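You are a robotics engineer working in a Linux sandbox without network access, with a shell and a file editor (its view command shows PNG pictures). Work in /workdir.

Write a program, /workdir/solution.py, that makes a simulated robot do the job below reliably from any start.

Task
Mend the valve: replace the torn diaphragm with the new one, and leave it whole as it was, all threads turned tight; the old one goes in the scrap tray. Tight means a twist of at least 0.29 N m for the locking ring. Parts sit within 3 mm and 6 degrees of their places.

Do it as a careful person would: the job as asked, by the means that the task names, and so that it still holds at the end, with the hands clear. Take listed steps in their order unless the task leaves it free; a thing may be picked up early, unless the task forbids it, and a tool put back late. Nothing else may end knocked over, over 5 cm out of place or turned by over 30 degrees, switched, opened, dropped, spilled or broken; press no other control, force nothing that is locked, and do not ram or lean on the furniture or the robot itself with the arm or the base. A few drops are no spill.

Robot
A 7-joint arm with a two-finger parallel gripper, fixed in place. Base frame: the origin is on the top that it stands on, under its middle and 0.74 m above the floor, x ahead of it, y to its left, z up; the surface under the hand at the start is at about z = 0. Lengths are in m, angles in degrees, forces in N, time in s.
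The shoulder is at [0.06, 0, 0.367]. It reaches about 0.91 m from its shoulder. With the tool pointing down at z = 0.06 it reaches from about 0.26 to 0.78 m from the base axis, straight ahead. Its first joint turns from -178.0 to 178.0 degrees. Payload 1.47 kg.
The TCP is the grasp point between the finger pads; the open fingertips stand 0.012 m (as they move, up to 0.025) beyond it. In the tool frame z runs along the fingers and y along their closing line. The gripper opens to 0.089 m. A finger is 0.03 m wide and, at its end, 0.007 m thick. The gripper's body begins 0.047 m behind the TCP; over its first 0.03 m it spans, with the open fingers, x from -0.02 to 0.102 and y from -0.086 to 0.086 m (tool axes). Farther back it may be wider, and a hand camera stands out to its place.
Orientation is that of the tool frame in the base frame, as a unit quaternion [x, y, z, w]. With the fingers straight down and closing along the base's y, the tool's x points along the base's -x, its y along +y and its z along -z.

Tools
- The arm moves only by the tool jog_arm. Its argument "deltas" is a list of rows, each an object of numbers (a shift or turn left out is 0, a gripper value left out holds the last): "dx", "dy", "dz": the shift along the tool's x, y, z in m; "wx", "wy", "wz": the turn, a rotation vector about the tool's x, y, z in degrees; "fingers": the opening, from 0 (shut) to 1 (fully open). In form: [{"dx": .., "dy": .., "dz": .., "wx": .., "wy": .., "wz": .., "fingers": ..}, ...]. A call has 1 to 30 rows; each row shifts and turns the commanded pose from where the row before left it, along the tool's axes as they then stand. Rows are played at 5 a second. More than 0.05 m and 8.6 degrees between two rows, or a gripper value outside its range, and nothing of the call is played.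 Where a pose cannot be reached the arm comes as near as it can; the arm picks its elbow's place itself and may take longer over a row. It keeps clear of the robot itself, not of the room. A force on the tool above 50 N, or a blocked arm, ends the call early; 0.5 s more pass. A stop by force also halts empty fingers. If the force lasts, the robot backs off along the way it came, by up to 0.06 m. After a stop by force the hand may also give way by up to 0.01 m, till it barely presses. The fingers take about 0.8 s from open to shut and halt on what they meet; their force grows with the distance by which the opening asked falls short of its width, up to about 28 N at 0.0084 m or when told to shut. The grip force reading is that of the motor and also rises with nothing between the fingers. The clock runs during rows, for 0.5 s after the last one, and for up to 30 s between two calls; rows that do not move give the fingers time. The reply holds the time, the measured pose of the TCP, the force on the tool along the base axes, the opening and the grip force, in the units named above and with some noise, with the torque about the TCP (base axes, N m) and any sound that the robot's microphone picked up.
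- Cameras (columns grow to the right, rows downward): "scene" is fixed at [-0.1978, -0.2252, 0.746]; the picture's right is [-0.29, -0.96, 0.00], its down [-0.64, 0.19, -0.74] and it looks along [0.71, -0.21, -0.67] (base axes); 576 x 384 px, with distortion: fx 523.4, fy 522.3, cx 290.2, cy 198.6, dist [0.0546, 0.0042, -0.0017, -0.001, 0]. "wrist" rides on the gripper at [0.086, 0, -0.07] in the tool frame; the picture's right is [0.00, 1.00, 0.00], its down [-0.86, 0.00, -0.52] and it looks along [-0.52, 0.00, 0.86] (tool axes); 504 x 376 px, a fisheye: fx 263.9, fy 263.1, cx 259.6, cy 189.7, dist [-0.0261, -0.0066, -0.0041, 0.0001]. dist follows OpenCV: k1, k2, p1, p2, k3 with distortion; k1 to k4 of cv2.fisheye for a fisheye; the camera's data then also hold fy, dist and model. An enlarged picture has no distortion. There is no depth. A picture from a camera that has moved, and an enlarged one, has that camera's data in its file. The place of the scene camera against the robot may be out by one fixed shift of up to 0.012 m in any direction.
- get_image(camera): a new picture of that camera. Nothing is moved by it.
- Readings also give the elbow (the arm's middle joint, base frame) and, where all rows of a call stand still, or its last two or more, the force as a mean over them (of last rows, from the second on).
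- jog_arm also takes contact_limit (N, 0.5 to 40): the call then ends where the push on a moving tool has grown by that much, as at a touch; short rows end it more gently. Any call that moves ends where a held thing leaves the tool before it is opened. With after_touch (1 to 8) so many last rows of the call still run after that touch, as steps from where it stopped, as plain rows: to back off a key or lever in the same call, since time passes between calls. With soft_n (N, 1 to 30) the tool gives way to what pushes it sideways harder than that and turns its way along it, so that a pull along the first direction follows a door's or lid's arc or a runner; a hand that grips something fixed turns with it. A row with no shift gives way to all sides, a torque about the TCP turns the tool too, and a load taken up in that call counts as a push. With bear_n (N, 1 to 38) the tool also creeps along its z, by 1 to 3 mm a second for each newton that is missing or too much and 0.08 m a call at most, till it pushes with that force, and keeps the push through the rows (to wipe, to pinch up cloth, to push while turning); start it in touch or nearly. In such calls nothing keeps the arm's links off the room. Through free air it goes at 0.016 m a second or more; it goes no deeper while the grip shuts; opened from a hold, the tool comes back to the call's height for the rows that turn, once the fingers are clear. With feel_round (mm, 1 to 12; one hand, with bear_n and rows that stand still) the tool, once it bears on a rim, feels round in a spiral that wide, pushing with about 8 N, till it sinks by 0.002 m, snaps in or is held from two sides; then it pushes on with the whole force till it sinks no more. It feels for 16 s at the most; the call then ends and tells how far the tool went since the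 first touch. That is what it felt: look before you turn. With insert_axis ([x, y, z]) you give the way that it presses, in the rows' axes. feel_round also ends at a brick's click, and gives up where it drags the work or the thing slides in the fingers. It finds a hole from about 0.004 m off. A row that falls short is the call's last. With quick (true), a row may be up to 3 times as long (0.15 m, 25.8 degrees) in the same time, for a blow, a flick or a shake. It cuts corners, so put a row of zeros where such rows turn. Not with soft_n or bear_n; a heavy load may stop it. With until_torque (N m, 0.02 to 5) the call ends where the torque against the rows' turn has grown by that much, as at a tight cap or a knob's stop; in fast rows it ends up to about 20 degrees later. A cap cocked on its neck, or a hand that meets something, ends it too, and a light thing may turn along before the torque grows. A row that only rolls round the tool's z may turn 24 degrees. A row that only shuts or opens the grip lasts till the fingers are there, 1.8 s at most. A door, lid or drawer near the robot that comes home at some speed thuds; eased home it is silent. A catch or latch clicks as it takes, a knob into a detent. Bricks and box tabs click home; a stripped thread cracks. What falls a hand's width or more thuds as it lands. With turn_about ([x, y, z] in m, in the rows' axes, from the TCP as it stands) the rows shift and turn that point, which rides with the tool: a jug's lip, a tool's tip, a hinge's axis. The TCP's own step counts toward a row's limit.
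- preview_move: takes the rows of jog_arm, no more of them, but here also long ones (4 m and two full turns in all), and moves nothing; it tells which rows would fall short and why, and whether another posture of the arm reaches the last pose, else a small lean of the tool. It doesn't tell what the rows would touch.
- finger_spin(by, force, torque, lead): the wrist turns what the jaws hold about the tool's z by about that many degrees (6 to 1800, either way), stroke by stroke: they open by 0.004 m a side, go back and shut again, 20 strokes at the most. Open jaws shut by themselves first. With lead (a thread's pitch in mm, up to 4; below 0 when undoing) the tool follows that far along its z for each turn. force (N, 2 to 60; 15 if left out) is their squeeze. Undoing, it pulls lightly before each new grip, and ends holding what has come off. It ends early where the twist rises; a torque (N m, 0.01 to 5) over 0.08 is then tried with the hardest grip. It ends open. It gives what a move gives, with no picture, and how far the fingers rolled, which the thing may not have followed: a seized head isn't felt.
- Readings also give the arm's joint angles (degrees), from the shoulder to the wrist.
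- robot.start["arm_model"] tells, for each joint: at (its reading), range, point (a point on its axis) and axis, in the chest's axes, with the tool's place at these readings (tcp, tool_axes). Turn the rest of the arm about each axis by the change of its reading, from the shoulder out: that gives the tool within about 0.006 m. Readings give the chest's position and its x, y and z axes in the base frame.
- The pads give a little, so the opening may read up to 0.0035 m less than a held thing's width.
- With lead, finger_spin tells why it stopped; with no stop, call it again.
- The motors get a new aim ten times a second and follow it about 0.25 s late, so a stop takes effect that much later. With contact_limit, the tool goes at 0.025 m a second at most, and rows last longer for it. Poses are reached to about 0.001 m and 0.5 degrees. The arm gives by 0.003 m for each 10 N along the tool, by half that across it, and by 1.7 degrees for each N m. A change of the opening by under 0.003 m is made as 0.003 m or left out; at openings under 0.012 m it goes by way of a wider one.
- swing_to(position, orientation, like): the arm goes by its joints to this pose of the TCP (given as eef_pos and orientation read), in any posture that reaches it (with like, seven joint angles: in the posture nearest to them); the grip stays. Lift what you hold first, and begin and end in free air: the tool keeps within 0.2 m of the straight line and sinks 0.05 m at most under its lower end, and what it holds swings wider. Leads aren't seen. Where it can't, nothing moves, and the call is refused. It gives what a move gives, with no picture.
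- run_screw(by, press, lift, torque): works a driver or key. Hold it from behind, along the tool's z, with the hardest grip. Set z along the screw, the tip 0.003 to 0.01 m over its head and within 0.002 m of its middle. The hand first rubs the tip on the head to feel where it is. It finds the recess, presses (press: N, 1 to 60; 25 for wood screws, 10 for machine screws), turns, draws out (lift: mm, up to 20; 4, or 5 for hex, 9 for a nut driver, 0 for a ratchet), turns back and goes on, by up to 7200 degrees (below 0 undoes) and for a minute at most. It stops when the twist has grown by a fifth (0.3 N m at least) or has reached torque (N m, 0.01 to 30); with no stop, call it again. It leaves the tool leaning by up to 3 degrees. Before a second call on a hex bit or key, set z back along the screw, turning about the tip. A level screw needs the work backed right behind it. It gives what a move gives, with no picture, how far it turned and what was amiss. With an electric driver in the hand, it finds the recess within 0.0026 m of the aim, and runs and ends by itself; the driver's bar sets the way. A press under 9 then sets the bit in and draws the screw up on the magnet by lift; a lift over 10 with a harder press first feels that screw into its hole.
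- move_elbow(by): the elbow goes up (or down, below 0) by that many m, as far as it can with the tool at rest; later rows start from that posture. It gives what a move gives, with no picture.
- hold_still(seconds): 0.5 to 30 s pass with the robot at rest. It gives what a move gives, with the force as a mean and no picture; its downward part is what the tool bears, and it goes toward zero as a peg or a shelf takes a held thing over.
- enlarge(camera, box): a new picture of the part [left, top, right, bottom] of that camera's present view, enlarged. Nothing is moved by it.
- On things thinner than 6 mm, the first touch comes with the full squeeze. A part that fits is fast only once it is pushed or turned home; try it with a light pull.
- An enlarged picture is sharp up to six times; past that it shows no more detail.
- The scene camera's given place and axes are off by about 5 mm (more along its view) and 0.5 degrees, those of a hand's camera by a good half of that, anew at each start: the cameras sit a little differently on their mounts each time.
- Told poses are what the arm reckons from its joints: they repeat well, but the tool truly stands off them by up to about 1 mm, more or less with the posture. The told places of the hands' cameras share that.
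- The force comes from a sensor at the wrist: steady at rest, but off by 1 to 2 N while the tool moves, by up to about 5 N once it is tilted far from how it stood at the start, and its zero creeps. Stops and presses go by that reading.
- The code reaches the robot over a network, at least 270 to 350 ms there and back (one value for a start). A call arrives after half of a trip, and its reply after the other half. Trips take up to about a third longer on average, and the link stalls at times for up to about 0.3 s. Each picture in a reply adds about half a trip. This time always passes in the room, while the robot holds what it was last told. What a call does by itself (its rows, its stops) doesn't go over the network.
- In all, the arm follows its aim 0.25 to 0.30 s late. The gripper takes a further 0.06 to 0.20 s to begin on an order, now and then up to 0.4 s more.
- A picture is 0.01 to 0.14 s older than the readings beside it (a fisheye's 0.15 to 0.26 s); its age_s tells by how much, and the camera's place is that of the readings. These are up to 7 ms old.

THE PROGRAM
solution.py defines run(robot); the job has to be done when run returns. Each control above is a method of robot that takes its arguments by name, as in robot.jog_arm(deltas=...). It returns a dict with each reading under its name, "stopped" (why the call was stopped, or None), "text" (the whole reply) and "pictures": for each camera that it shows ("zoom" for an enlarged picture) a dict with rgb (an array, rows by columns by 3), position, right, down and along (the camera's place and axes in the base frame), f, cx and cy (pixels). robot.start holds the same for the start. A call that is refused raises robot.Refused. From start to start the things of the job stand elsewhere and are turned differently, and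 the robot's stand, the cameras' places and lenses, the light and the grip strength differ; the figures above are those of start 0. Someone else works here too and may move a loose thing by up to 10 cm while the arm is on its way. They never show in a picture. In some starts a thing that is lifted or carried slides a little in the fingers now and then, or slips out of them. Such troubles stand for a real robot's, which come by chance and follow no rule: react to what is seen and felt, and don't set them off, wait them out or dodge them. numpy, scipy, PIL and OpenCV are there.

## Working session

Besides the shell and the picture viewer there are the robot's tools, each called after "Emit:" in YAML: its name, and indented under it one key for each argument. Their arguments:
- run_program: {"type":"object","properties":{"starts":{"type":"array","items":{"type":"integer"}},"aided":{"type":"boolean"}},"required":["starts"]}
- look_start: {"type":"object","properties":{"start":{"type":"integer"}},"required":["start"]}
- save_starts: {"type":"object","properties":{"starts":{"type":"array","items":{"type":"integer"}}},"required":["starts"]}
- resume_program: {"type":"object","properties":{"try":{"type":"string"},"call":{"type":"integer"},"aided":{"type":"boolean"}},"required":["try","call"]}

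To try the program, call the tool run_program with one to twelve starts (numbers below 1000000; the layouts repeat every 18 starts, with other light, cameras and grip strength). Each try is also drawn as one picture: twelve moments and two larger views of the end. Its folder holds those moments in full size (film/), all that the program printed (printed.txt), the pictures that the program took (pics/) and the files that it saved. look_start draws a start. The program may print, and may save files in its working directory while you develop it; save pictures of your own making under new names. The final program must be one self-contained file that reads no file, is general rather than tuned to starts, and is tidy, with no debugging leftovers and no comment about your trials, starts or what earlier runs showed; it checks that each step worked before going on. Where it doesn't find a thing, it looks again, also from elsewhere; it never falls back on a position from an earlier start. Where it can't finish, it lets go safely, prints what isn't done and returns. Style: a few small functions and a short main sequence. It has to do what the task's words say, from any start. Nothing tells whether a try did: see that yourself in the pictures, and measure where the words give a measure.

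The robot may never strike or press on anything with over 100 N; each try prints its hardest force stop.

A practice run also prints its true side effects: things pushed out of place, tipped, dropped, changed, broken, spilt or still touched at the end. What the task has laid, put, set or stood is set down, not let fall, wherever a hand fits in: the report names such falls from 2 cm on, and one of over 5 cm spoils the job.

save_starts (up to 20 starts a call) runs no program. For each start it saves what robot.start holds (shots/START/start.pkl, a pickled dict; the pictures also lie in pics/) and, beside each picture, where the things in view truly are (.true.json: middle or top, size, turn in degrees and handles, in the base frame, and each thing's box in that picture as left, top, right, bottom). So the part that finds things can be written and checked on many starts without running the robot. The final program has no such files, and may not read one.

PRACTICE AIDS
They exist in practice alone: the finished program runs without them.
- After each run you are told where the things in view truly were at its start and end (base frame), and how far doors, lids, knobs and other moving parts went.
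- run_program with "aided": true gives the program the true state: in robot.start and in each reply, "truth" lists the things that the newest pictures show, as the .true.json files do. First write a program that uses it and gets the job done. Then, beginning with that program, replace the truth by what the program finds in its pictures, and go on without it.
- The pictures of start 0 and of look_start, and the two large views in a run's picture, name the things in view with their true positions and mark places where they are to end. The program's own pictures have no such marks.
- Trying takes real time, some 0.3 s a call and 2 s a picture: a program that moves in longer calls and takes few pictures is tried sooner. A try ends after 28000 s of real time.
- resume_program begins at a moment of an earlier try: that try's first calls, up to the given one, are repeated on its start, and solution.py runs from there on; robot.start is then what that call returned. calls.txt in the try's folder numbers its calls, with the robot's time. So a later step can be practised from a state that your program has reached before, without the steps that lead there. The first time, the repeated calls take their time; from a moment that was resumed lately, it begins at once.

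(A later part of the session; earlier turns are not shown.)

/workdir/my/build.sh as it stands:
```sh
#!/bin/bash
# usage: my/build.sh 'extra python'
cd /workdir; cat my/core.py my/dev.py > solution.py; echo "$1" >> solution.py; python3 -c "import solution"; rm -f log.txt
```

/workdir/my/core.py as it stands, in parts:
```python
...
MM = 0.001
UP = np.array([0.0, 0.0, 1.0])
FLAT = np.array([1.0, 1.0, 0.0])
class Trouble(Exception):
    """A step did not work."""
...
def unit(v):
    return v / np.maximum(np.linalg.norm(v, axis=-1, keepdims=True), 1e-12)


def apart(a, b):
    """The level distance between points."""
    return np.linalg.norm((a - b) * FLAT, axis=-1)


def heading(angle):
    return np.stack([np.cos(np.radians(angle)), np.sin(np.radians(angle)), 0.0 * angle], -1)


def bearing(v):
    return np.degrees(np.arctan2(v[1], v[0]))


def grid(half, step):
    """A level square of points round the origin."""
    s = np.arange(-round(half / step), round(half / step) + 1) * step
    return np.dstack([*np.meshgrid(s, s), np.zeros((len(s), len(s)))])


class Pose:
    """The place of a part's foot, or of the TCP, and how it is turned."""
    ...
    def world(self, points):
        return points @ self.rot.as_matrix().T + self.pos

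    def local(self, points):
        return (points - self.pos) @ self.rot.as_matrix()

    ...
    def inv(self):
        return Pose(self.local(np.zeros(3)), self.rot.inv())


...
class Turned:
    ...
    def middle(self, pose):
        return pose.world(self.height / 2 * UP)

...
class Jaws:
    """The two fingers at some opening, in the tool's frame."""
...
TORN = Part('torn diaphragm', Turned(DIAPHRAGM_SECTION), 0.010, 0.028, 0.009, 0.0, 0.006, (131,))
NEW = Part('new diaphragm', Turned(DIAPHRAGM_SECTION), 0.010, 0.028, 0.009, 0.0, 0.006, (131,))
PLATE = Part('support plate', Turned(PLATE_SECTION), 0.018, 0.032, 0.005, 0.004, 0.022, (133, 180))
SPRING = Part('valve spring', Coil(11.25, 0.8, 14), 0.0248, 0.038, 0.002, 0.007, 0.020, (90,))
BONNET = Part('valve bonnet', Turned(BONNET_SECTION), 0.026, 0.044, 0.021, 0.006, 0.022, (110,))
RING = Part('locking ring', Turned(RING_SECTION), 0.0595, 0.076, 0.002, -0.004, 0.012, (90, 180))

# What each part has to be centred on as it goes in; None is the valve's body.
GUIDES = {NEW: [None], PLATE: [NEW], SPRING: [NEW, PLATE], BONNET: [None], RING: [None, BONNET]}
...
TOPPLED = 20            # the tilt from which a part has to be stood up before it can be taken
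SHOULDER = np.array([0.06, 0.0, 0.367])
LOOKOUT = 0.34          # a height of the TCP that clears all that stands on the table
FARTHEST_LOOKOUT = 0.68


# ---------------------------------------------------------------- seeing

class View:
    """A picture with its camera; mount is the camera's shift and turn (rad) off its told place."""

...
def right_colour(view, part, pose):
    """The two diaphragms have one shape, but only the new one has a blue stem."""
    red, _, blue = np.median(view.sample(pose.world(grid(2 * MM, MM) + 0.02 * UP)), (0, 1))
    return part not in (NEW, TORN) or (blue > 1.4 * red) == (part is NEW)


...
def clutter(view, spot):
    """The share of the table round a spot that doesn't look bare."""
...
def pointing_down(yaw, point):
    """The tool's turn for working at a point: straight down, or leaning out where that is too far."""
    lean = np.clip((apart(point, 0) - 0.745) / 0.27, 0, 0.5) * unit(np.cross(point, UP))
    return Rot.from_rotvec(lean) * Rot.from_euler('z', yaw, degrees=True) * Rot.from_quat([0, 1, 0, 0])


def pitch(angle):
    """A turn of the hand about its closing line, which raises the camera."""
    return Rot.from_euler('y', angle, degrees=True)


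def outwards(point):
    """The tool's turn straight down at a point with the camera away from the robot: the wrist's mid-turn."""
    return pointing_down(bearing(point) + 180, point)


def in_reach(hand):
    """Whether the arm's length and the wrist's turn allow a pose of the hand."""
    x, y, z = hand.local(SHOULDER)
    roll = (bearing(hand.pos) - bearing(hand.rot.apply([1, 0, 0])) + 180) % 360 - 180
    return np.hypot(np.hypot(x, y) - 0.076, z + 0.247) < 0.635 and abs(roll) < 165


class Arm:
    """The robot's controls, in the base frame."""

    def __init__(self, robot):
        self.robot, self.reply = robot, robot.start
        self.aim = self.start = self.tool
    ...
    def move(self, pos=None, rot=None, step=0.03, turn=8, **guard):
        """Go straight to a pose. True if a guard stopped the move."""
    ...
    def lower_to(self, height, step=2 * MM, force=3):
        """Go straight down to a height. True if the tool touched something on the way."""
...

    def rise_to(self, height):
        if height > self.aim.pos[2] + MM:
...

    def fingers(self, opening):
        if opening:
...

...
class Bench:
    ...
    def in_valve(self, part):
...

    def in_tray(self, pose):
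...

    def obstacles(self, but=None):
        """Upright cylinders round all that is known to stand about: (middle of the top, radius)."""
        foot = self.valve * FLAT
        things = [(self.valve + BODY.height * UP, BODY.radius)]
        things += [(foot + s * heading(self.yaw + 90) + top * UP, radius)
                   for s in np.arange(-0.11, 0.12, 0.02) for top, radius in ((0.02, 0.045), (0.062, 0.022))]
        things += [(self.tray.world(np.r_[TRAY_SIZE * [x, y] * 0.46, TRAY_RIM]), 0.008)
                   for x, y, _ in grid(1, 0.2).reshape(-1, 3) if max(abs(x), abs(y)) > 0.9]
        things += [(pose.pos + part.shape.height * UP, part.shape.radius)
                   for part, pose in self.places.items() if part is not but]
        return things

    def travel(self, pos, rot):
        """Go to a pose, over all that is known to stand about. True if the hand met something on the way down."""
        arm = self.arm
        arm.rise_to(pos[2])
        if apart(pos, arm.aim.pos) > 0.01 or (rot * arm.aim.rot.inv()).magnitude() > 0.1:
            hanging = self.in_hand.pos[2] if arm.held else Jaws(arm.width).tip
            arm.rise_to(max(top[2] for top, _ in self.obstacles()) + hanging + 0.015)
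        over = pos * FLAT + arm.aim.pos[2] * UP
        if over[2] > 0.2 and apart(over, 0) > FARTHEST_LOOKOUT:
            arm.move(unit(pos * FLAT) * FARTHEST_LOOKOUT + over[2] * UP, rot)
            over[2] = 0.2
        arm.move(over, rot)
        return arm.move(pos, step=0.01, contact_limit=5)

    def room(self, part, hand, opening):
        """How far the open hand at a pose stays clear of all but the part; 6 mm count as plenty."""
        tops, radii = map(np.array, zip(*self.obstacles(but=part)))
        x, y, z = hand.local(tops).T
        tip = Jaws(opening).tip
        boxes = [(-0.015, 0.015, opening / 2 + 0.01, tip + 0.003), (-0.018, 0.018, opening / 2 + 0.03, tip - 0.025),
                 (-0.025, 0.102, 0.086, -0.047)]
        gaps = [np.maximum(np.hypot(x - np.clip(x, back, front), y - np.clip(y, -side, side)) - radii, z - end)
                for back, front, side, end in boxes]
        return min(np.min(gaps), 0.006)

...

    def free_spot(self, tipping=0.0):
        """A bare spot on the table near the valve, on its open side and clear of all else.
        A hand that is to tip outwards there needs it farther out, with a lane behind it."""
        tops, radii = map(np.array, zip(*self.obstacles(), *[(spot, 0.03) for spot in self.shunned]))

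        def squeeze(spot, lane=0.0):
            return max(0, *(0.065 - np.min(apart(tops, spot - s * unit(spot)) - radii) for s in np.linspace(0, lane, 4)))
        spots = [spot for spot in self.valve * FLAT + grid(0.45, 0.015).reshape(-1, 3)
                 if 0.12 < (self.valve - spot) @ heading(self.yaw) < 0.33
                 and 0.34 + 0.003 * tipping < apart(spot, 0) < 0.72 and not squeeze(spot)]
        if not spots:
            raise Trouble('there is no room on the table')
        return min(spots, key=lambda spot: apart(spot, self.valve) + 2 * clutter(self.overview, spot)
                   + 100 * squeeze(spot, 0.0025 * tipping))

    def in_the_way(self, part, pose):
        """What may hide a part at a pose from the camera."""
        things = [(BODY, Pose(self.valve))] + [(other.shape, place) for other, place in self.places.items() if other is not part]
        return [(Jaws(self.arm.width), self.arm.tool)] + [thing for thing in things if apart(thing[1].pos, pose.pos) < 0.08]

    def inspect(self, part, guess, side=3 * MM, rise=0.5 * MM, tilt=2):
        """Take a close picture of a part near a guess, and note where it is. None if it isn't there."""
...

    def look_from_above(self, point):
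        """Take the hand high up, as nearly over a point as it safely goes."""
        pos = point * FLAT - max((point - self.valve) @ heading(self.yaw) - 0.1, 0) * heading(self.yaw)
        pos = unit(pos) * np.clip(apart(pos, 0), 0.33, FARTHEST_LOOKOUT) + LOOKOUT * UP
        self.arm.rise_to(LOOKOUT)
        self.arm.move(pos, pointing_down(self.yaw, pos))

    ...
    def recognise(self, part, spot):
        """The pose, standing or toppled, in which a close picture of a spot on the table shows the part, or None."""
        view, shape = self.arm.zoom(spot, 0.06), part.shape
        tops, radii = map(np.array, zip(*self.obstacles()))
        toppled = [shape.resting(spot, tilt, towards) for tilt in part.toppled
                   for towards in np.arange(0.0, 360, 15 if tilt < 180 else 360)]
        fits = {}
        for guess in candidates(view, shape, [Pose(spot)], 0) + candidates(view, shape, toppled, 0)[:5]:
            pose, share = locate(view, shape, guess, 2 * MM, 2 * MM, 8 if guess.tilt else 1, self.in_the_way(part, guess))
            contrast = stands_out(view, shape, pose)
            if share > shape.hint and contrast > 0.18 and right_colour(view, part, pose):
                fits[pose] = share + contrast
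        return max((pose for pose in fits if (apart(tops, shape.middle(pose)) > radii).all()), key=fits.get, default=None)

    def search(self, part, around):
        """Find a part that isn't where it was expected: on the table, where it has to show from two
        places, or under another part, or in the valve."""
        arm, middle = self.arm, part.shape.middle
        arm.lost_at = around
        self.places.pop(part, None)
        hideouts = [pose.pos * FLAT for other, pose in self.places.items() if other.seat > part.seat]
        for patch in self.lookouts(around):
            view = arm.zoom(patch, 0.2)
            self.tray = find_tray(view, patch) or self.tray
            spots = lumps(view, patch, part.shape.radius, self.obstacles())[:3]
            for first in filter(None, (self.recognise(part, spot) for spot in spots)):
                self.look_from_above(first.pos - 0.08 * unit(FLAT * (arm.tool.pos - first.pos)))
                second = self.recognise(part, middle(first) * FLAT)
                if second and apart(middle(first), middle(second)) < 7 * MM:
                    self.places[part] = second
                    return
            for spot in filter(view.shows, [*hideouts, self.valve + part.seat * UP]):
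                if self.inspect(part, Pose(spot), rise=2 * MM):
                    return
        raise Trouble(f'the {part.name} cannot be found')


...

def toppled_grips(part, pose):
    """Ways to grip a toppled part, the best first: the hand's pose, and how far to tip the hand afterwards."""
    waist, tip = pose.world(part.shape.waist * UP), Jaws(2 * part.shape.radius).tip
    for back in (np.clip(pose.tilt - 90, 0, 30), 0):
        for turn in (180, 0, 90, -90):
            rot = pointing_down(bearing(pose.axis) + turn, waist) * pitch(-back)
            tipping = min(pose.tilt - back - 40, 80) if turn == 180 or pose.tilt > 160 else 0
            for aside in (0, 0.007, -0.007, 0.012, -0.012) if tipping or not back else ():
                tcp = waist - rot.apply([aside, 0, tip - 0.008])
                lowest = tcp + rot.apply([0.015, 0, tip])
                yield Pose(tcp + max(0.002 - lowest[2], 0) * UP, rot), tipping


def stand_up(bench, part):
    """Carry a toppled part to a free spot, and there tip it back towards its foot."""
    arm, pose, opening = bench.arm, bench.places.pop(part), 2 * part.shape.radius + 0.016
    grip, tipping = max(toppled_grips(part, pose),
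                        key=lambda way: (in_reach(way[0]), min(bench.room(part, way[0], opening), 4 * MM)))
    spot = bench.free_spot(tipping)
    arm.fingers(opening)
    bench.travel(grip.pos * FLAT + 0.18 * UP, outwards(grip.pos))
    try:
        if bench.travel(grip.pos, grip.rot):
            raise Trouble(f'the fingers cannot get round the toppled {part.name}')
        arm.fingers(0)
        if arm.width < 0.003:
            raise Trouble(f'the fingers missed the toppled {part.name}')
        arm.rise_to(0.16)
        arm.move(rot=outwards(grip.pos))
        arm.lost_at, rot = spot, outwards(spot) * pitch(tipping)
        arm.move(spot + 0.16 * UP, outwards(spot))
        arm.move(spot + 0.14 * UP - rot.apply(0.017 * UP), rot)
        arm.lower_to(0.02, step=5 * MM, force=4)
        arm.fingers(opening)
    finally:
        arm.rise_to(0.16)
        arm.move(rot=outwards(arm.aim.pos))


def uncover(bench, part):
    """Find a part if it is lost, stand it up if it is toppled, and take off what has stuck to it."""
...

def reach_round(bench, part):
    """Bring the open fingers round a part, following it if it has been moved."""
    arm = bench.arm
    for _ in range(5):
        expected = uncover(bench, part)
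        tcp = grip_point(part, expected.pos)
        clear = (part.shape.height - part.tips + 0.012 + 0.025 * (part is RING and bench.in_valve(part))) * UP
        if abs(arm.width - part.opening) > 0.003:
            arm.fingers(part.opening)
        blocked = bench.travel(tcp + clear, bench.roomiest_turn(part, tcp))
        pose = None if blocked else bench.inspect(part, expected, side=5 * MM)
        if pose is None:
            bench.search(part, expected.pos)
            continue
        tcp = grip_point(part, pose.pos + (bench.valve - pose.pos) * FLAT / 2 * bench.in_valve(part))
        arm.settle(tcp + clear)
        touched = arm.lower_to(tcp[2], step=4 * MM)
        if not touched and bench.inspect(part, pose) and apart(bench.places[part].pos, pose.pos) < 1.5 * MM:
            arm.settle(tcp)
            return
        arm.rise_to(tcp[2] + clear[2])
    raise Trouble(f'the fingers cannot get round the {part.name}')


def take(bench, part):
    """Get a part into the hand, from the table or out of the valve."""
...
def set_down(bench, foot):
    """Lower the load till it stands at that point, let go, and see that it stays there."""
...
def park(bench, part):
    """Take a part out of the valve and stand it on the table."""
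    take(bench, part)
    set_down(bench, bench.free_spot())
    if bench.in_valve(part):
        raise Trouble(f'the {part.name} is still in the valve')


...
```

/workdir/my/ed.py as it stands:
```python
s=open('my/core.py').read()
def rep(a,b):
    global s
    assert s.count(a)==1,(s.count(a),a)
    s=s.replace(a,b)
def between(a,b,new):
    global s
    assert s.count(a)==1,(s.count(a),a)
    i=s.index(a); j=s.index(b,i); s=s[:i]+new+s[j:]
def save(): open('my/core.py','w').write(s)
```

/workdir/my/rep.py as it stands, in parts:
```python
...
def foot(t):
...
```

```bash
cd /workdir && python3 - <<'E'
exec(open('my/ed.py').read())
rep('''    """The tool's turn for working at a point: straight down, or leaning out where that is too far."""
    lean = np.clip((apart(point, 0) - 0.745) / 0.27, 0, 0.5) * unit(np.cross(point, UP))
''','''    """The tool's turn for working at a point: straight down, or leaning where that is too far or too near."""
    beyond = apart(point, 0) - np.clip(apart(point, 0), 0.275, 0.745)
    lean = np.clip(beyond / 0.26, -0.5, 0.5) * unit(np.cross(point, UP))
''')
rep('''def in_reach(hand):
    """Whether the arm's length and the wrist's turn allow a pose of the hand."""
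    x, y, z = hand.local(SHOULDER)
    roll = (bearing(hand.pos) - bearing(hand.rot.apply([1, 0, 0])) + 180) % 360 - 180
    return np.hypot(np.hypot(x, y) - 0.076, z + 0.247) < 0.635 and abs(roll) < 165
''','''def in_reach(hand):
    """Whether the arm's length and the wrist's turn allow a pose of the hand."""
    wrist = Pose(hand.world(-0.247 * UP), hand.rot)
    x, y, z = wrist.local(SHOULDER)
    roll = (bearing(hand.pos) - bearing(hand.rot.apply([1, 0, 0])) + 180) % 360 - 180
    return np.hypot(np.hypot(x, y) - 0.076, z) < 0.635 and apart(wrist.pos, 0) > 0.265 and abs(roll) < 165


def lookout(point):
    """The place high over the table that is nearest to a point and easy to reach."""
    return unit(point * FLAT) * np.clip(apart(point, 0), 0.33, 0.68) + LOOKOUT * UP
''')
rep("FARTHEST_LOOKOUT = 0.68\n","")
rep('''        if over[2] > 0.2 and apart(over, 0) > FARTHEST_LOOKOUT:
            arm.move(unit(pos * FLAT) * FARTHEST_LOOKOUT + over[2] * UP, rot)
''','''        if over[2] > 0.3:
            arm.move(lookout(pos), rot)
''')
rep('''        pos = point * FLAT - max((point - self.valve) @ heading(self.yaw) - 0.1, 0) * heading(self.yaw)
        pos = unit(pos) * np.clip(apart(pos, 0), 0.33, FARTHEST_LOOKOUT) + LOOKOUT * UP
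''','''        pos = lookout(point - max((point - self.valve) @ heading(self.yaw) - 0.1, 0) * heading(self.yaw))
''')
between('''    def free_spot(''','''    def in_the_way(''','''    def clearance(self, points):
        """How far points are from all that is known to stand about."""
        tops, radii = map(np.array, zip(*self.obstacles()))
        return np.min(apart(points[..., None, :], tops) - radii, axis=-1)

    def free_spot(self, distance=0.0, tipping=False):
        """A bare spot on the valve's open side, at about that distance from it. It has a free lane to the
        valve, or, for a hand that is to tip outwards there, towards the robot."""
        spots = self.valve * FLAT + grid(0.45, 0.015).reshape(-1, 3)
        depth, reach = (self.valve - spots) @ heading(self.yaw), apart(spots, 0)
        spots = spots[(0.12 < depth) & (depth < 0.33) & ((0.48 if tipping else 0.34) < reach) & (reach < 0.71)]
        spots = spots[self.clearance(spots) > 0.065]
        if not len(spots):
            raise Trouble('there is no room on the table')

        def cost(spot):
            end = spot - 0.14 * unit(spot) if tipping else self.valve + 0.09 * unit(spot - self.valve)
            tight = max(0.05 - self.clearance(np.linspace(spot, end, 9)).min(), 0)
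            return abs(apart(spot, self.valve) - distance) + 2 * clutter(self.overview, spot) + (20 if tipping else 3) * tight
        return min(spots, key=cost)

''')
rep('''        things += [(pose.pos + part.shape.height * UP, part.shape.radius)
                   for part, pose in self.places.items() if part is not but]
        return things
''','''        things += [(part.shape.middle(pose) + part.shape.height / 2 * UP, part.shape.radius)
                   for part, pose in self.places.items() if part is not but]
        return things + [(spot, 0.03) for spot in self.shunned]
''')
rep('''        tops, radii = map(np.array, zip(*self.obstacles()))
        toppled = [''','''        toppled = [''')
rep('''            if share > shape.hint and contrast > 0.18 and right_colour(view, part, pose):
                fits[pose] = share + contrast
        return max((pose for pose in fits if (apart(tops, shape.middle(pose)) > radii).all()), key=fits.get, default=None)
''','''            if share > shape.hint and contrast > 0.18 and right_colour(view, part, pose):
                fits[pose] = share + contrast
        return max((pose for pose in fits if self.clearance(shape.middle(pose)) > 0), key=fits.get, default=None)
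''')
rep('''        hideouts = [pose.pos * FLAT for other, pose in self.places.items() if other.seat > part.seat]
''','''        hideouts = [pose.pos * FLAT for other, pose in self.places.items() if covers(other, part) and pose.pos[2] < 0.02]
''')
rep("if self.inspect(part, Pose(spot), rise=2 * MM):","if self.inspect(part, Pose(spot), side=6 * MM, rise=2 * MM):")
rep('''# What each part has''','''STACK = [NEW, TORN, PLATE, SPRING, BONNET, RING]

# What each part has''')
rep('''

# ---------------------------------------------------------------- seeing
''','''

def covers(upper, lower):
    """Whether the one part can come to sit on or round the other."""
    return STACK.index(upper) > STACK.index(lower) and upper is not TORN


# ---------------------------------------------------------------- seeing
''')
between('''def toppled_grips(''','''def reach_round(''','''def toppled_grips(part, pose):
    """Ways to grip a toppled part, the best first: the hand's pose, and how far to tip the hand afterwards.
    One that is upside down is first brought onto its side."""
    waist, tip = pose.world(part.shape.waist * UP), Jaws(2 * part.shape.radius).tip
    if pose.tilt > 160:
        ways = [(turn, pose.tilt - part.toppled[0] - 3) for turn in range(0, 360, 45)]
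    else:
        ways = [(180, pose.tilt - 40), (180, 0), (0, 0)] + [(90, 0), (-90, 0)] * (abs(pose.tilt - 90) < 10)
    for turn, needed in ways:
        rot = pointing_down(bearing(pose.axis) + turn, waist) * pitch(-np.clip(needed - 55, 0, 30))
        for aside in (0, 0.007, -0.007, 0.012, -0.012):
            tcp = waist - rot.apply([aside, 0, tip - 0.008])
            lowest = tcp + rot.apply([0.015, 0, tip])
            yield Pose(tcp + max(0.002 - lowest[2], 0) * UP, rot), min(needed, 55)


def stand_up(bench, part):
    """Carry a toppled part to a free spot, and there tip it back towards its foot."""
    arm, pose, opening = bench.arm, bench.places.pop(part), 2 * part.shape.radius + 0.016
    grip, tipping = max(toppled_grips(part, pose),
                        key=lambda way: (in_reach(way[0]), min(bench.room(part, way[0], opening), 4 * MM)))
    spot = bench.free_spot(tipping=True)
    arm.fingers(opening)
    bench.travel(grip.pos * FLAT + 0.18 * UP, outwards(grip.pos))
    try:
        if bench.travel(grip.pos, grip.rot):
            raise Trouble(f'the fingers cannot get round the toppled {part.name}')
        arm.fingers(0)
        if arm.width < 0.003:
            raise Trouble(f'the fingers missed the toppled {part.name}')
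        arm.rise_to(0.16)
        arm.move(rot=outwards(grip.pos))
        arm.lost_at = spot
        arm.move(spot + 0.16 * UP, outwards(spot))
        arm.move(spot + 0.08 * UP, outwards(spot) * pitch(tipping))
        arm.lower_to(0.015, step=3 * MM, force=4)
    finally:
        arm.fingers(opening)
        arm.rise_to(0.16)
        arm.move(rot=outwards(arm.aim.pos))


def crowding(bench, part):
    """Another part that sits on or round this one, or that stands too near for it to be stood up."""
    place = bench.places[part]
    for other, pose in bench.places.items():
        gap = apart(pose.pos, part.shape.middle(place)) - other.shape.radius
        if other is not part and not bench.in_valve(other) and not bench.in_tray(pose) and pose.tilt < TOPPLED:
            if gap < 0 and covers(other, part) or gap < part.shape.radius + 0.015 and place.tilt > TOPPLED:
                return other


def uncover(bench, part):
    """Find a part if it is lost, clear other parts away from it, and stand it up if it is toppled."""
    for _ in range(6):
        if part not in bench.places:
            bench.search(part, bench.arm.lost_at)
        other, place = crowding(bench, part), bench.places[part]
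        if other:
            if (other, part) == (SPRING, PLATE) and place.tilt < TOPPLED:
                bench.places[other] = Pose(place.pos + (other.seat - part.seat) * UP)
            park(bench, other)
            bench.search(part, place.pos)
        elif place.tilt > TOPPLED:
            stand_up(bench, part)
        else:
            return place
    raise Trouble(f'the {part.name} cannot be got at')


''')
rep('''    """Take a part out of the valve and stand it on the table."""
    take(bench, part)
    set_down(bench, bench.free_spot())
''','''    """Stand a part on the table; the outer ones go farther off, so that the others needn't pass over them."""
    take(bench, part)
    set_down(bench, bench.free_spot(0.24 if part in (RING, BONNET) else 0))
''')
save()
E
cat > solution.py <<'E'
import numpy as np
from scipy.spatial.transform import Rotation as Rot
def run(robot):
    p0=np.array(robot.start['eef_pos']); R0=Rot.from_quat(robot.start['orientation'])
    for z in (0.03,0.2,0.34):
      for r in (0.28,0.25,0.22,0.19):
        out=[]
        for lean in (0,(0.275-r)/0.26,(0.31-r)/0.26):
            p=r*np.array([np.cos(-1.2),np.sin(-1.2),0])+[0,0,z]; ax=np.cross(p,[0,0,1]); ax/=np.linalg.norm(ax)
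            R=Rot.from_rotvec(-lean*ax)*Rot.from_euler('z',45,degrees=True)*Rot.from_quat([0,1,0,0])
            mid=np.r_[p[:2]*0.4/r,z]
            d=R0.inv().apply(mid-p0); w=(R0.inv()*R).as_rotvec(degrees=True); d2=R.inv().apply(p-mid)
            t=robot.preview_move(deltas=[dict(zip(('dx','dy','dz','wx','wy','wz'),[*d.tolist(),*w.tolist()])),dict(zip(('dx','dy','dz'),d2.tolist()))])['text']
            out.append(t[:70].replace('\n',' '))
        print(z,r,out)
E
```

```text
(no output)
```

Emit:
run_program:
  starts: [0]
  aided: true

```text
start 0: the program ran to its end; ended at 14 s after 36 calls; force stops 0; side effects: none; picture: runs/026_start0/film.png
truly, at the start (base frame, m): new diaphragm middle [0.406, -0.434, 0.011], turned 89.0 degrees; valve bonnet middle [0.375, -0.233, 0.093], turned -45.0 degrees; locking ring middle [0.375, -0.233, 0.074], turned -45.0 degrees; valve scrap top [0.587, -0.375, 0.004], turned -45.0 degrees
truly, at the end (base frame, m): new diaphragm middle [0.406, -0.434, 0.011], turned 89.0 degrees; valve bonnet middle [0.375, -0.233, 0.093], turned -45.0 degrees; locking ring middle [0.375, -0.233, 0.074], turned -45.0 degrees; valve scrap top [0.587, -0.375, 0.004], turned -45.0 degrees
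0.03 0.28 ['every row is in reach', 'every row is in reach', 'every row is in reach']
0.03 0.25 ['every row is in reach', 'every row is in reach', 'every row is in reach']
0.03 0.22 ['every row is in reach', 'every row is in reach', 'every row is in reach']
0.03 0.19 ["would fall short: row 2 (row 2: the arm would meet the robot's body; s", 'every row is in reach', 'every row is in reach']
0.2 0.28 ['every row is in reach', 'every row is in reach', 'every row is in reach']
0.2 0.25 ['every row is in reach', 'every row is in reach', 'every row is in reach']
0.2 0.22 ['every row is in reach', 'every row is in reach', 'every row is in reach']
0.2 0.19 ['every row is in reach', 'every row is in reach', 'every row is in reach']
0.34 0.28 ['every row is in reach', 'every row is in reach', 'every row is in reach']
0.34 0.25 ['every row is in reach', 'every row is in reach', 'every row is in reach']
0.34 0.22 ['every row is in reach', 'every row is in reach', 'every row is in reach']
0.34 0.19 ['every row is in reach', 'every row is in reach', 'every row is in reach']
```

```bash
cd /workdir && python3 - <<'E'
exec(open('my/ed.py').read())
between('''        over = pos * FLAT + arm.aim.pos[2] * UP
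''','''    def room(''','''        height = arm.aim.pos[2]
        over, *down = [lookout(pos), pos * FLAT + 0.2 * UP, pos] if height > 0.3 else [pos * FLAT + height * UP, pos]
        arm.move(over, rot)
        return any(arm.move(point, step=0.01, contact_limit=5) for point in down)

''')
rep("if (other, part) == (SPRING, PLATE) and place.tilt < TOPPLED:","if other.seat > part.seat and place.tilt < TOPPLED:")
save()
E
my/build.sh "DROP={'spring':0.7,'plate':0.7,'diaphragm':0.3,'bonnet':0.15,'ring':0.1}; TOPPLE=0.6"
```

```text
(no output)
```

Emit:
run_program:
  starts: [129,130,131,132,133,134,135,136]
  aided: true

```text
start 129: the program crashed; ended at 282 s after 145 calls; force stops 0; side effects: none; picture: runs/027_start129/film.png
truly, at the start (base frame, m): new diaphragm middle [0.319, -0.234, 0.011], turned -110.0 degrees; valve bonnet middle [0.375, -0.163, 0.093], turned -45.0 degrees; locking ring middle [0.375, -0.163, 0.074], turned -45.0 degrees; valve scrap top [0.487, -0.381, 0.004], turned -160.0 degrees; leaflet middle [0.529, -0.051, 0.133], turned -39.0 degrees; scrap tray middle [0.487, -0.381, 0.012], turned -160.0 degrees
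truly, at the end (base frame, m): new diaphragm middle [0.319, -0.234, 0.011], turned -110.0 degrees; support plate middle [0.375, -0.163, 0.077], turned -45.0 degrees; valve spring middle [0.524, -0.547, 0.012], turned 29.0 degrees; valve bonnet middle [0.225, -0.268, 0.021], turned -45.0 degrees; locking ring middle [0.344, -0.403, 0.012], turned 110.0 degrees; torn diaphragm middle [0.375, -0.163, 0.077], turned -45.0 degrees; valve scrap top [0.487, -0.381, 0.004], turned -160.0 degrees; scrap tray middle [0.487, -0.381, 0.012], turned -160.0 degrees
Trying again, as the valve spring slipped out of the fingers.
Traceback (most recent call last):
  File "solution.py", line 1155, in run
    try: _run(_Proxy(robot))
         ~~~~^^^^^^^^^^^^^^^
  File "solution.py", line 1055, in run
    persist(bench, *steps[0])
    ~~~~~~~^^^^^^^^^^^^^^^^^^
  File "solution.py", line 1127, in persist
    _log('STEP',step.__name__,part.name,'call',_N[0]); return _persist(bench,step,part,**k)
                                                              ~~~~~~~~^^^^^^^^^^^^^^^^^^^^^
  File "solution.py", line 1033, in persist
    return step(bench, part)
  File "solution.py", line 982, in park
    take(bench, part)
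    ~~~~^^^^^^^^^^^^^
  File "solution.py", line 842, in take
    reach_round(bench, part)
    ~~~~~~~~~~~^^^^^^^^^^^^^
  File "solution.py", line 817, in reach_round
    expected = uncover(bench, part)
  File "solution.py", line 807, in uncover
    stand_up(bench, part)
    ~~~~~~~~^^^^^^^^^^^^^
  File "solution.py", line 1149, in stand_up
    def stand_up(b,part): _log('STANDUP',part.name,_N[0]); _su(b,part)
                                                           ~~~^^^^^^^^
  File "solution.py", line 762, in stand_up
    grip, tipping = max(toppled_grips(part, pose),
                    ~~~^^^^^^^^^^^^^^^^^^^^^^^^^^^
  File "solution.py", line 750, in toppled_grips
    ways = [(180, pose.tilt - 40), (180, 0), (0, 0)] + [(90, 0), (-90, 0)] * (abs(pose.tilt - 90) < 10)
                                                       ~~~~~~~~~~~~~~~~~~~~^~~~~~~~~~~~~~~~~~~~~~~~~~~~
TypeError: can't multiply sequence by non-int of type 'numpy.bool'

start 130: the program crashed; ended at 315 s after 203 calls; force stops 0; side effects: none; picture: runs/027_start130/film.png
truly, at the start (base frame, m): new diaphragm middle [0.499, -0.553, 0.011], turned -130.0 degrees; valve bonnet middle [0.481, -0.269, 0.093], turned -45.0 degrees; locking ring middle [0.481, -0.269, 0.074], turned -45.0 degrees; valve scrap top [0.693, -0.41, 0.004], turned -45.0 degrees; clay plant pot middle [0.347, 0.304, 0.07], turned -115.0 degrees; leaflet middle [0.703, -0.122, 0.133], turned -47.0 degrees
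truly, at the end (base frame, m): new diaphragm middle [0.499, -0.553, 0.011], turned -130.0 degrees; support plate middle [0.481, -0.269, 0.077], turned -45.0 degrees; valve spring middle [0.423, -0.362, 0.012], turned 46.0 degrees; valve bonnet middle [0.436, -0.464, 0.021], turned -45.0 degrees; locking ring middle [0.255, -0.313, 0.012], turned 110.0 degrees; torn diaphragm middle [0.481, -0.269, 0.077], turned -45.0 degrees; valve scrap top [0.693, -0.41, 0.004], turned -45.0 degrees; scrap tray middle [0.693, -0.41, 0.012], turned -45.0 degrees; leaflet middle [0.703, -0.122, 0.133], turned -47.0 degrees
Trying again, as the valve spring slipped out of the fingers.
Traceback (most recent call last):
  File "solution.py", line 1155, in run
    try: _run(_Proxy(robot))
         ~~~~^^^^^^^^^^^^^^^
  File "solution.py", line 1055, in run
    persist(bench, *steps[0])
    ~~~~~~~^^^^^^^^^^^^^^^^^^
  File "solution.py", line 1127, in persist
    _log('STEP',step.__name__,part.name,'call',_N[0]); return _persist(bench,step,part,**k)
                                                              ~~~~~~~~^^^^^^^^^^^^^^^^^^^^^
  File "solution.py", line 1033, in persist
    return step(bench, part)
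  File "solution.py", line 982, in park
    take(bench, part)
    ~~~~^^^^^^^^^^^^^
  File "solution.py", line 842, in take
    reach_round(bench, part)
    ~~~~~~~~~~~^^^^^^^^^^^^^
  File "solution.py", line 817, in reach_round
    expected = uncover(bench, part)
  File "solution.py", line 807, in uncover
    stand_up(bench, part)
    ~~~~~~~~^^^^^^^^^^^^^
  File "solution.py", line 1149, in stand_up
    def stand_up(b,part): _log('STANDUP',part.name,_N[0]); _su(b,part)
                                                           ~~~^^^^^^^^
  File "solution.py", line 762, in stand_up
    grip, tipping = max(toppled_grips(part, pose),
                    ~~~^^^^^^^^^^^^^^^^^^^^^^^^^^^
  File "solution.py", line 750, in toppled_grips
    ways = [(180, pose.tilt - 40), (180, 0), (0, 0)] + [(90, 0), (-90, 0)] * (abs(pose.tilt - 90) < 10)
                                                       ~~~~~~~~~~~~~~~~~~~~^~~~~~~~~~~~~~~~~~~~~~~~~~~~
TypeError: can't multiply sequence by non-int of type 'numpy.bool'

start 131: the program crashed; ended at 443 s after 253 calls; force stops 0; side effects: none; picture: runs/027_start131/film.png
truly, at the start (base frame, m): new diaphragm middle [0.54, -0.448, 0.011], turned -155.0 degrees; valve bonnet middle [0.481, -0.269, 0.093], turned -45.0 degrees; locking ring middle [0.481, -0.269, 0.074], turned -45.0 degrees; valve scrap top [0.693, -0.41, 0.004], turned -45.0 degrees
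truly, at the end (base frame, m): 
Trying again, as the valve spring slipped out of the fingers.
Trying again, as the support plate slipped out of the fingers.
Traceback (most recent call last):
  File "solution.py", line 1155, in run
    try: _run(_Proxy(robot))
         ~~~~^^^^^^^^^^^^^^^
  File "solution.py", line 1055, in run
    persist(bench, *steps[0])
    ~~~~~~~^^^^^^^^^^^^^^^^^^
  File "solution.py", line 1127, in persist
    _log('STEP',step.__name__,part.name,'call',_N[0]); return _persist(bench,step,part,**k)
                                                              ~~~~~~~~^^^^^^^^^^^^^^^^^^^^^
  File "solution.py", line 1033, in persist
    return step(bench, part)
  File "solution.py", line 982, in park
    take(bench, part)
    ~~~~^^^^^^^^^^^^^
  File "solution.py", line 842, in take
    reach_round(bench, part)
    ~~~~~~~~~~~^^^^^^^^^^^^^
  File "solution.py", line 817, in reach_round
    expected = uncover(bench, part)
  File "solution.py", line 807, in uncover
    stand_up(bench, part)
    ~~~~~~~~^^^^^^^^^^^^^
  File "solution.py", line 1149, in stand_up
    def stand_up(b,part): _log('STANDUP',part.name,_N[0]); _su(b,part)
                                                           ~~~^^^^^^^^
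  File "solution.py", line 762, in stand_up
    grip, tipping = max(toppled_grips(part, pose),
                    ~~~^^^^^^^^^^^^^^^^^^^^^^^^^^^
  File "solution.py", line 750, in toppled_grips
    ways = [(180, pose.tilt - 40), (180, 0), (0, 0)] + [(90, 0), (-90, 0)] * (abs(pose.tilt - 90) < 10)
                                                       ~~~~~~~~~~~~~~~~~~~~^~~~~~~~~~~~~~~~~~~~~~~~~~~~
TypeError: can't multiply sequence by non-int of type 'numpy.bool'

start 132: the program ran to its end; ended at 1069 s after 622 calls; force stops 0; side effects: none; picture: runs/027_start132/film.png
truly, at the start (base frame, m): new diaphragm middle [0.442, -0.396, 0.011], turned 119.0 degrees; valve bonnet middle [0.445, -0.233, 0.093], turned -45.0 degrees; locking ring middle [0.445, -0.233, 0.074], turned -45.0 degrees; valve scrap top [0.601, -0.361, 0.004], turned 143.0 degrees; leaflet middle [0.617, -0.043, 0.133], turned -32.0 degrees
truly, at the end (base frame, m): valve bonnet middle [0.446, -0.234, 0.093], turned -45.0 degrees; locking ring middle [0.445, -0.233, 0.074], turned -76.0 degrees; torn diaphragm middle [0.603, -0.359, 0.015], turned -41.0 degrees; valve scrap top [0.601, -0.361, 0.004], turned 143.0 degrees; leaflet middle [0.617, -0.043, 0.133], turned -32.0 degrees; scrap tray middle [0.601, -0.361, 0.012], turned 143.0 degrees
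Trying again, as the support plate slipped out of the fingers.
Trying again, as the new diaphragm slipped out of the fingers.
Trying again, as the support plate slipped out of the fingers.
Trying again, as the valve spring slipped out of the fingers.
The valve is mended.

start 133: the program ran to its end; ended at 1037 s after 624 calls; force stops 0; side effects: none; picture: runs/027_start133/film.png
truly, at the start (base frame, m): new diaphragm middle [0.52, -0.428, 0.011], turned -96.0 degrees; valve bonnet middle [0.41, -0.198, 0.093], turned -45.0 degrees; locking ring middle [0.41, -0.198, 0.074], turned -45.0 degrees; valve scrap top [0.622, -0.34, 0.004], turned -45.0 degrees; leaflet middle [0.477, 0.023, 0.133], turned -35.0 degrees
truly, at the end (base frame, m): valve bonnet middle [0.41, -0.199, 0.093], turned -43.0 degrees; locking ring middle [0.41, -0.198, 0.074], turned -72.0 degrees; torn diaphragm middle [0.627, -0.337, 0.015], turned 55.0 degrees; valve scrap top [0.623, -0.34, 0.004], turned -45.0 degrees; leaflet middle [0.477, 0.023, 0.133], turned -35.0 degrees; scrap tray middle [0.623, -0.34, 0.012], turned -45.0 degrees
Trying again, as the valve bonnet slipped out of the fingers.
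Trying again, as the valve spring slipped out of the fingers.
Trying again, as the support plate slipped out of the fingers.
Trying again, as the torn diaphragm slipped out of the fingers.
Trying again, as the support plate slipped out of the fingers.
The valve is mended.

start 134: the program ran to its end; ended at 604 s after 430 calls; force stops 0; side effects: none; picture: runs/027_start134/film.png
truly, at the start (base frame, m): new diaphragm middle [0.533, -0.365, 0.011], turned 47.0 degrees; valve bonnet middle [0.41, -0.198, 0.093], turned -45.0 degrees; locking ring middle [0.41, -0.198, 0.074], turned -45.0 degrees; valve scrap top [0.361, -0.303, 0.004], turned -57.0 degrees; scrap tray middle [0.361, -0.303, 0.012], turned -57.0 degrees
truly, at the end (base frame, m): new diaphragm middle [0.533, -0.365, 0.011], turned 47.0 degrees; support plate middle [0.41, -0.198, 0.077], turned -45.0 degrees; valve spring middle [0.41, -0.198, 0.08], turned -45.0 degrees; valve bonnet middle [0.121, -0.04, 0.018], turned 0.0 degrees; locking ring middle [0.425, -0.438, 0.012], turned 110.0 degrees; torn diaphragm middle [0.41, -0.198, 0.077], turned -45.0 degrees; valve scrap top [0.367, -0.321, 0.004], turned -51.0 degrees; leaflet middle [0.588, -0.07, 0.133], turned -49.0 degrees; scrap tray middle [0.367, -0.321, 0.012], turned -51.0 degrees
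Trying again, as the valve bonnet slipped out of the fingers.
Trying again, as the valve bonnet cannot be found.
Trying again, as the valve bonnet cannot be found.
Stopped, as the valve bonnet cannot be found. Not done: park the valve bonnet, park the valve spring, park the support plate, scrap the torn diaphragm, fit the new diaphragm, fit the support plate, fit the valve spring, fit the valve bonnet, fit the locking ring

start 135: the program ran to its end; ended at 908 s after 565 calls; force stops 0; side effects: none; picture: runs/027_start135/film.png
truly, at the start (base frame, m): new diaphragm middle [0.354, -0.369, 0.011], turned -10.0 degrees; valve bonnet middle [0.41, -0.198, 0.093], turned -45.0 degrees; locking ring middle [0.41, -0.198, 0.074], turned -45.0 degrees; valve scrap top [0.622, -0.34, 0.004], turned -45.0 degrees; leaflet middle [0.468, 0.032, 0.133], turned -56.0 degrees; clay plant pot middle [0.276, 0.375, 0.07], turned -115.0 degrees
truly, at the end (base frame, m): valve bonnet middle [0.41, -0.198, 0.093], turned -102.0 degrees; locking ring middle [0.41, -0.198, 0.074], turned -76.0 degrees; torn diaphragm middle [0.625, -0.337, 0.015], turned -45.0 degrees; valve scrap top [0.623, -0.34, 0.004], turned -45.0 degrees; leaflet middle [0.468, 0.032, 0.133], turned -56.0 degrees; scrap tray middle [0.623, -0.34, 0.012], turned -45.0 degrees
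Trying again, as the valve bonnet slipped out of the fingers.
Trying again, as the valve spring slipped out of the fingers.
The valve is mended.

start 136: the program crashed; ended at 307 s after 174 calls; force stops 0; side effects: none; picture: runs/027_start136/film.png
truly, at the start (base frame, m): new diaphragm middle [0.415, -0.479, 0.011], turned 57.0 degrees; valve bonnet middle [0.339, -0.269, 0.093], turned -45.0 degrees; locking ring middle [0.339, -0.269, 0.074], turned -45.0 degrees; valve scrap top [0.551, -0.41, 0.004], turned -45.0 degrees; leaflet middle [0.533, -0.099, 0.133], turned -44.0 degrees
truly, at the end (base frame, m): new diaphragm middle [0.415, -0.479, 0.011], turned 57.0 degrees; support plate middle [0.339, -0.269, 0.077], turned -45.0 degrees; valve spring middle [0.054, -0.415, 0.012], turned 155.0 degrees; valve bonnet middle [0.144, -0.314, 0.021], turned -45.0 degrees; locking ring middle [0.294, -0.495, 0.012], turned 111.0 degrees; torn diaphragm middle [0.339, -0.269, 0.077], turned -45.0 degrees; valve scrap top [0.551, -0.41, 0.004], turned -45.0 degrees
Trying again, as the valve spring slipped out of the fingers.
Traceback (most recent call last):
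  File "solution.py", line 1155, in run
    try: _run(_Proxy(robot))
         ~~~~^^^^^^^^^^^^^^^
  File "solution.py", line 1055, in run
    persist(bench, *steps[0])
    ~~~~~~~^^^^^^^^^^^^^^^^^^
  File "solution.py", line 1127, in persist
    _log('STEP',step.__name__,part.name,'call',_N[0]); return _persist(bench,step,part,**k)
                                                              ~~~~~~~~^^^^^^^^^^^^^^^^^^^^^
  File "solution.py", line 1033, in persist
    return step(bench, part)
  File "solution.py", line 982, in park
    take(bench, part)
    ~~~~^^^^^^^^^^^^^
  File "solution.py", line 842, in take
    reach_round(bench, part)
    ~~~~~~~~~~~^^^^^^^^^^^^^
  File "solution.py", line 817, in reach_round
    expected = uncover(bench, part)
  File "solution.py", line 807, in uncover
    stand_up(bench, part)
    ~~~~~~~~^^^^^^^^^^^^^
  File "solution.py", line 1149, in stand_up
    def stand_up(b,part): _log('STANDUP',part.name,_N[0]); _su(b,part)
                                                           ~~~^^^^^^^^
  File "solution.py", line 762, in stand_up
    grip, tipping = max(toppled_grips(part, pose),
                    ~~~^^^^^^^^^^^^^^^^^^^^^^^^^^^
  File "solution.py", line 750, in toppled_grips
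    ways = [(180, pose.tilt - 40), (180, 0), (0, 0)] + [(90, 0), (-90, 0)] * (abs(pose.tilt - 90) < 10)
                                                       ~~~~~~~~~~~~~~~~~~~~^~~~~~~~~~~~~~~~~~~~~~~~~~~~
TypeError: can't multiply sequence by non-int of type 'numpy.bool'
```

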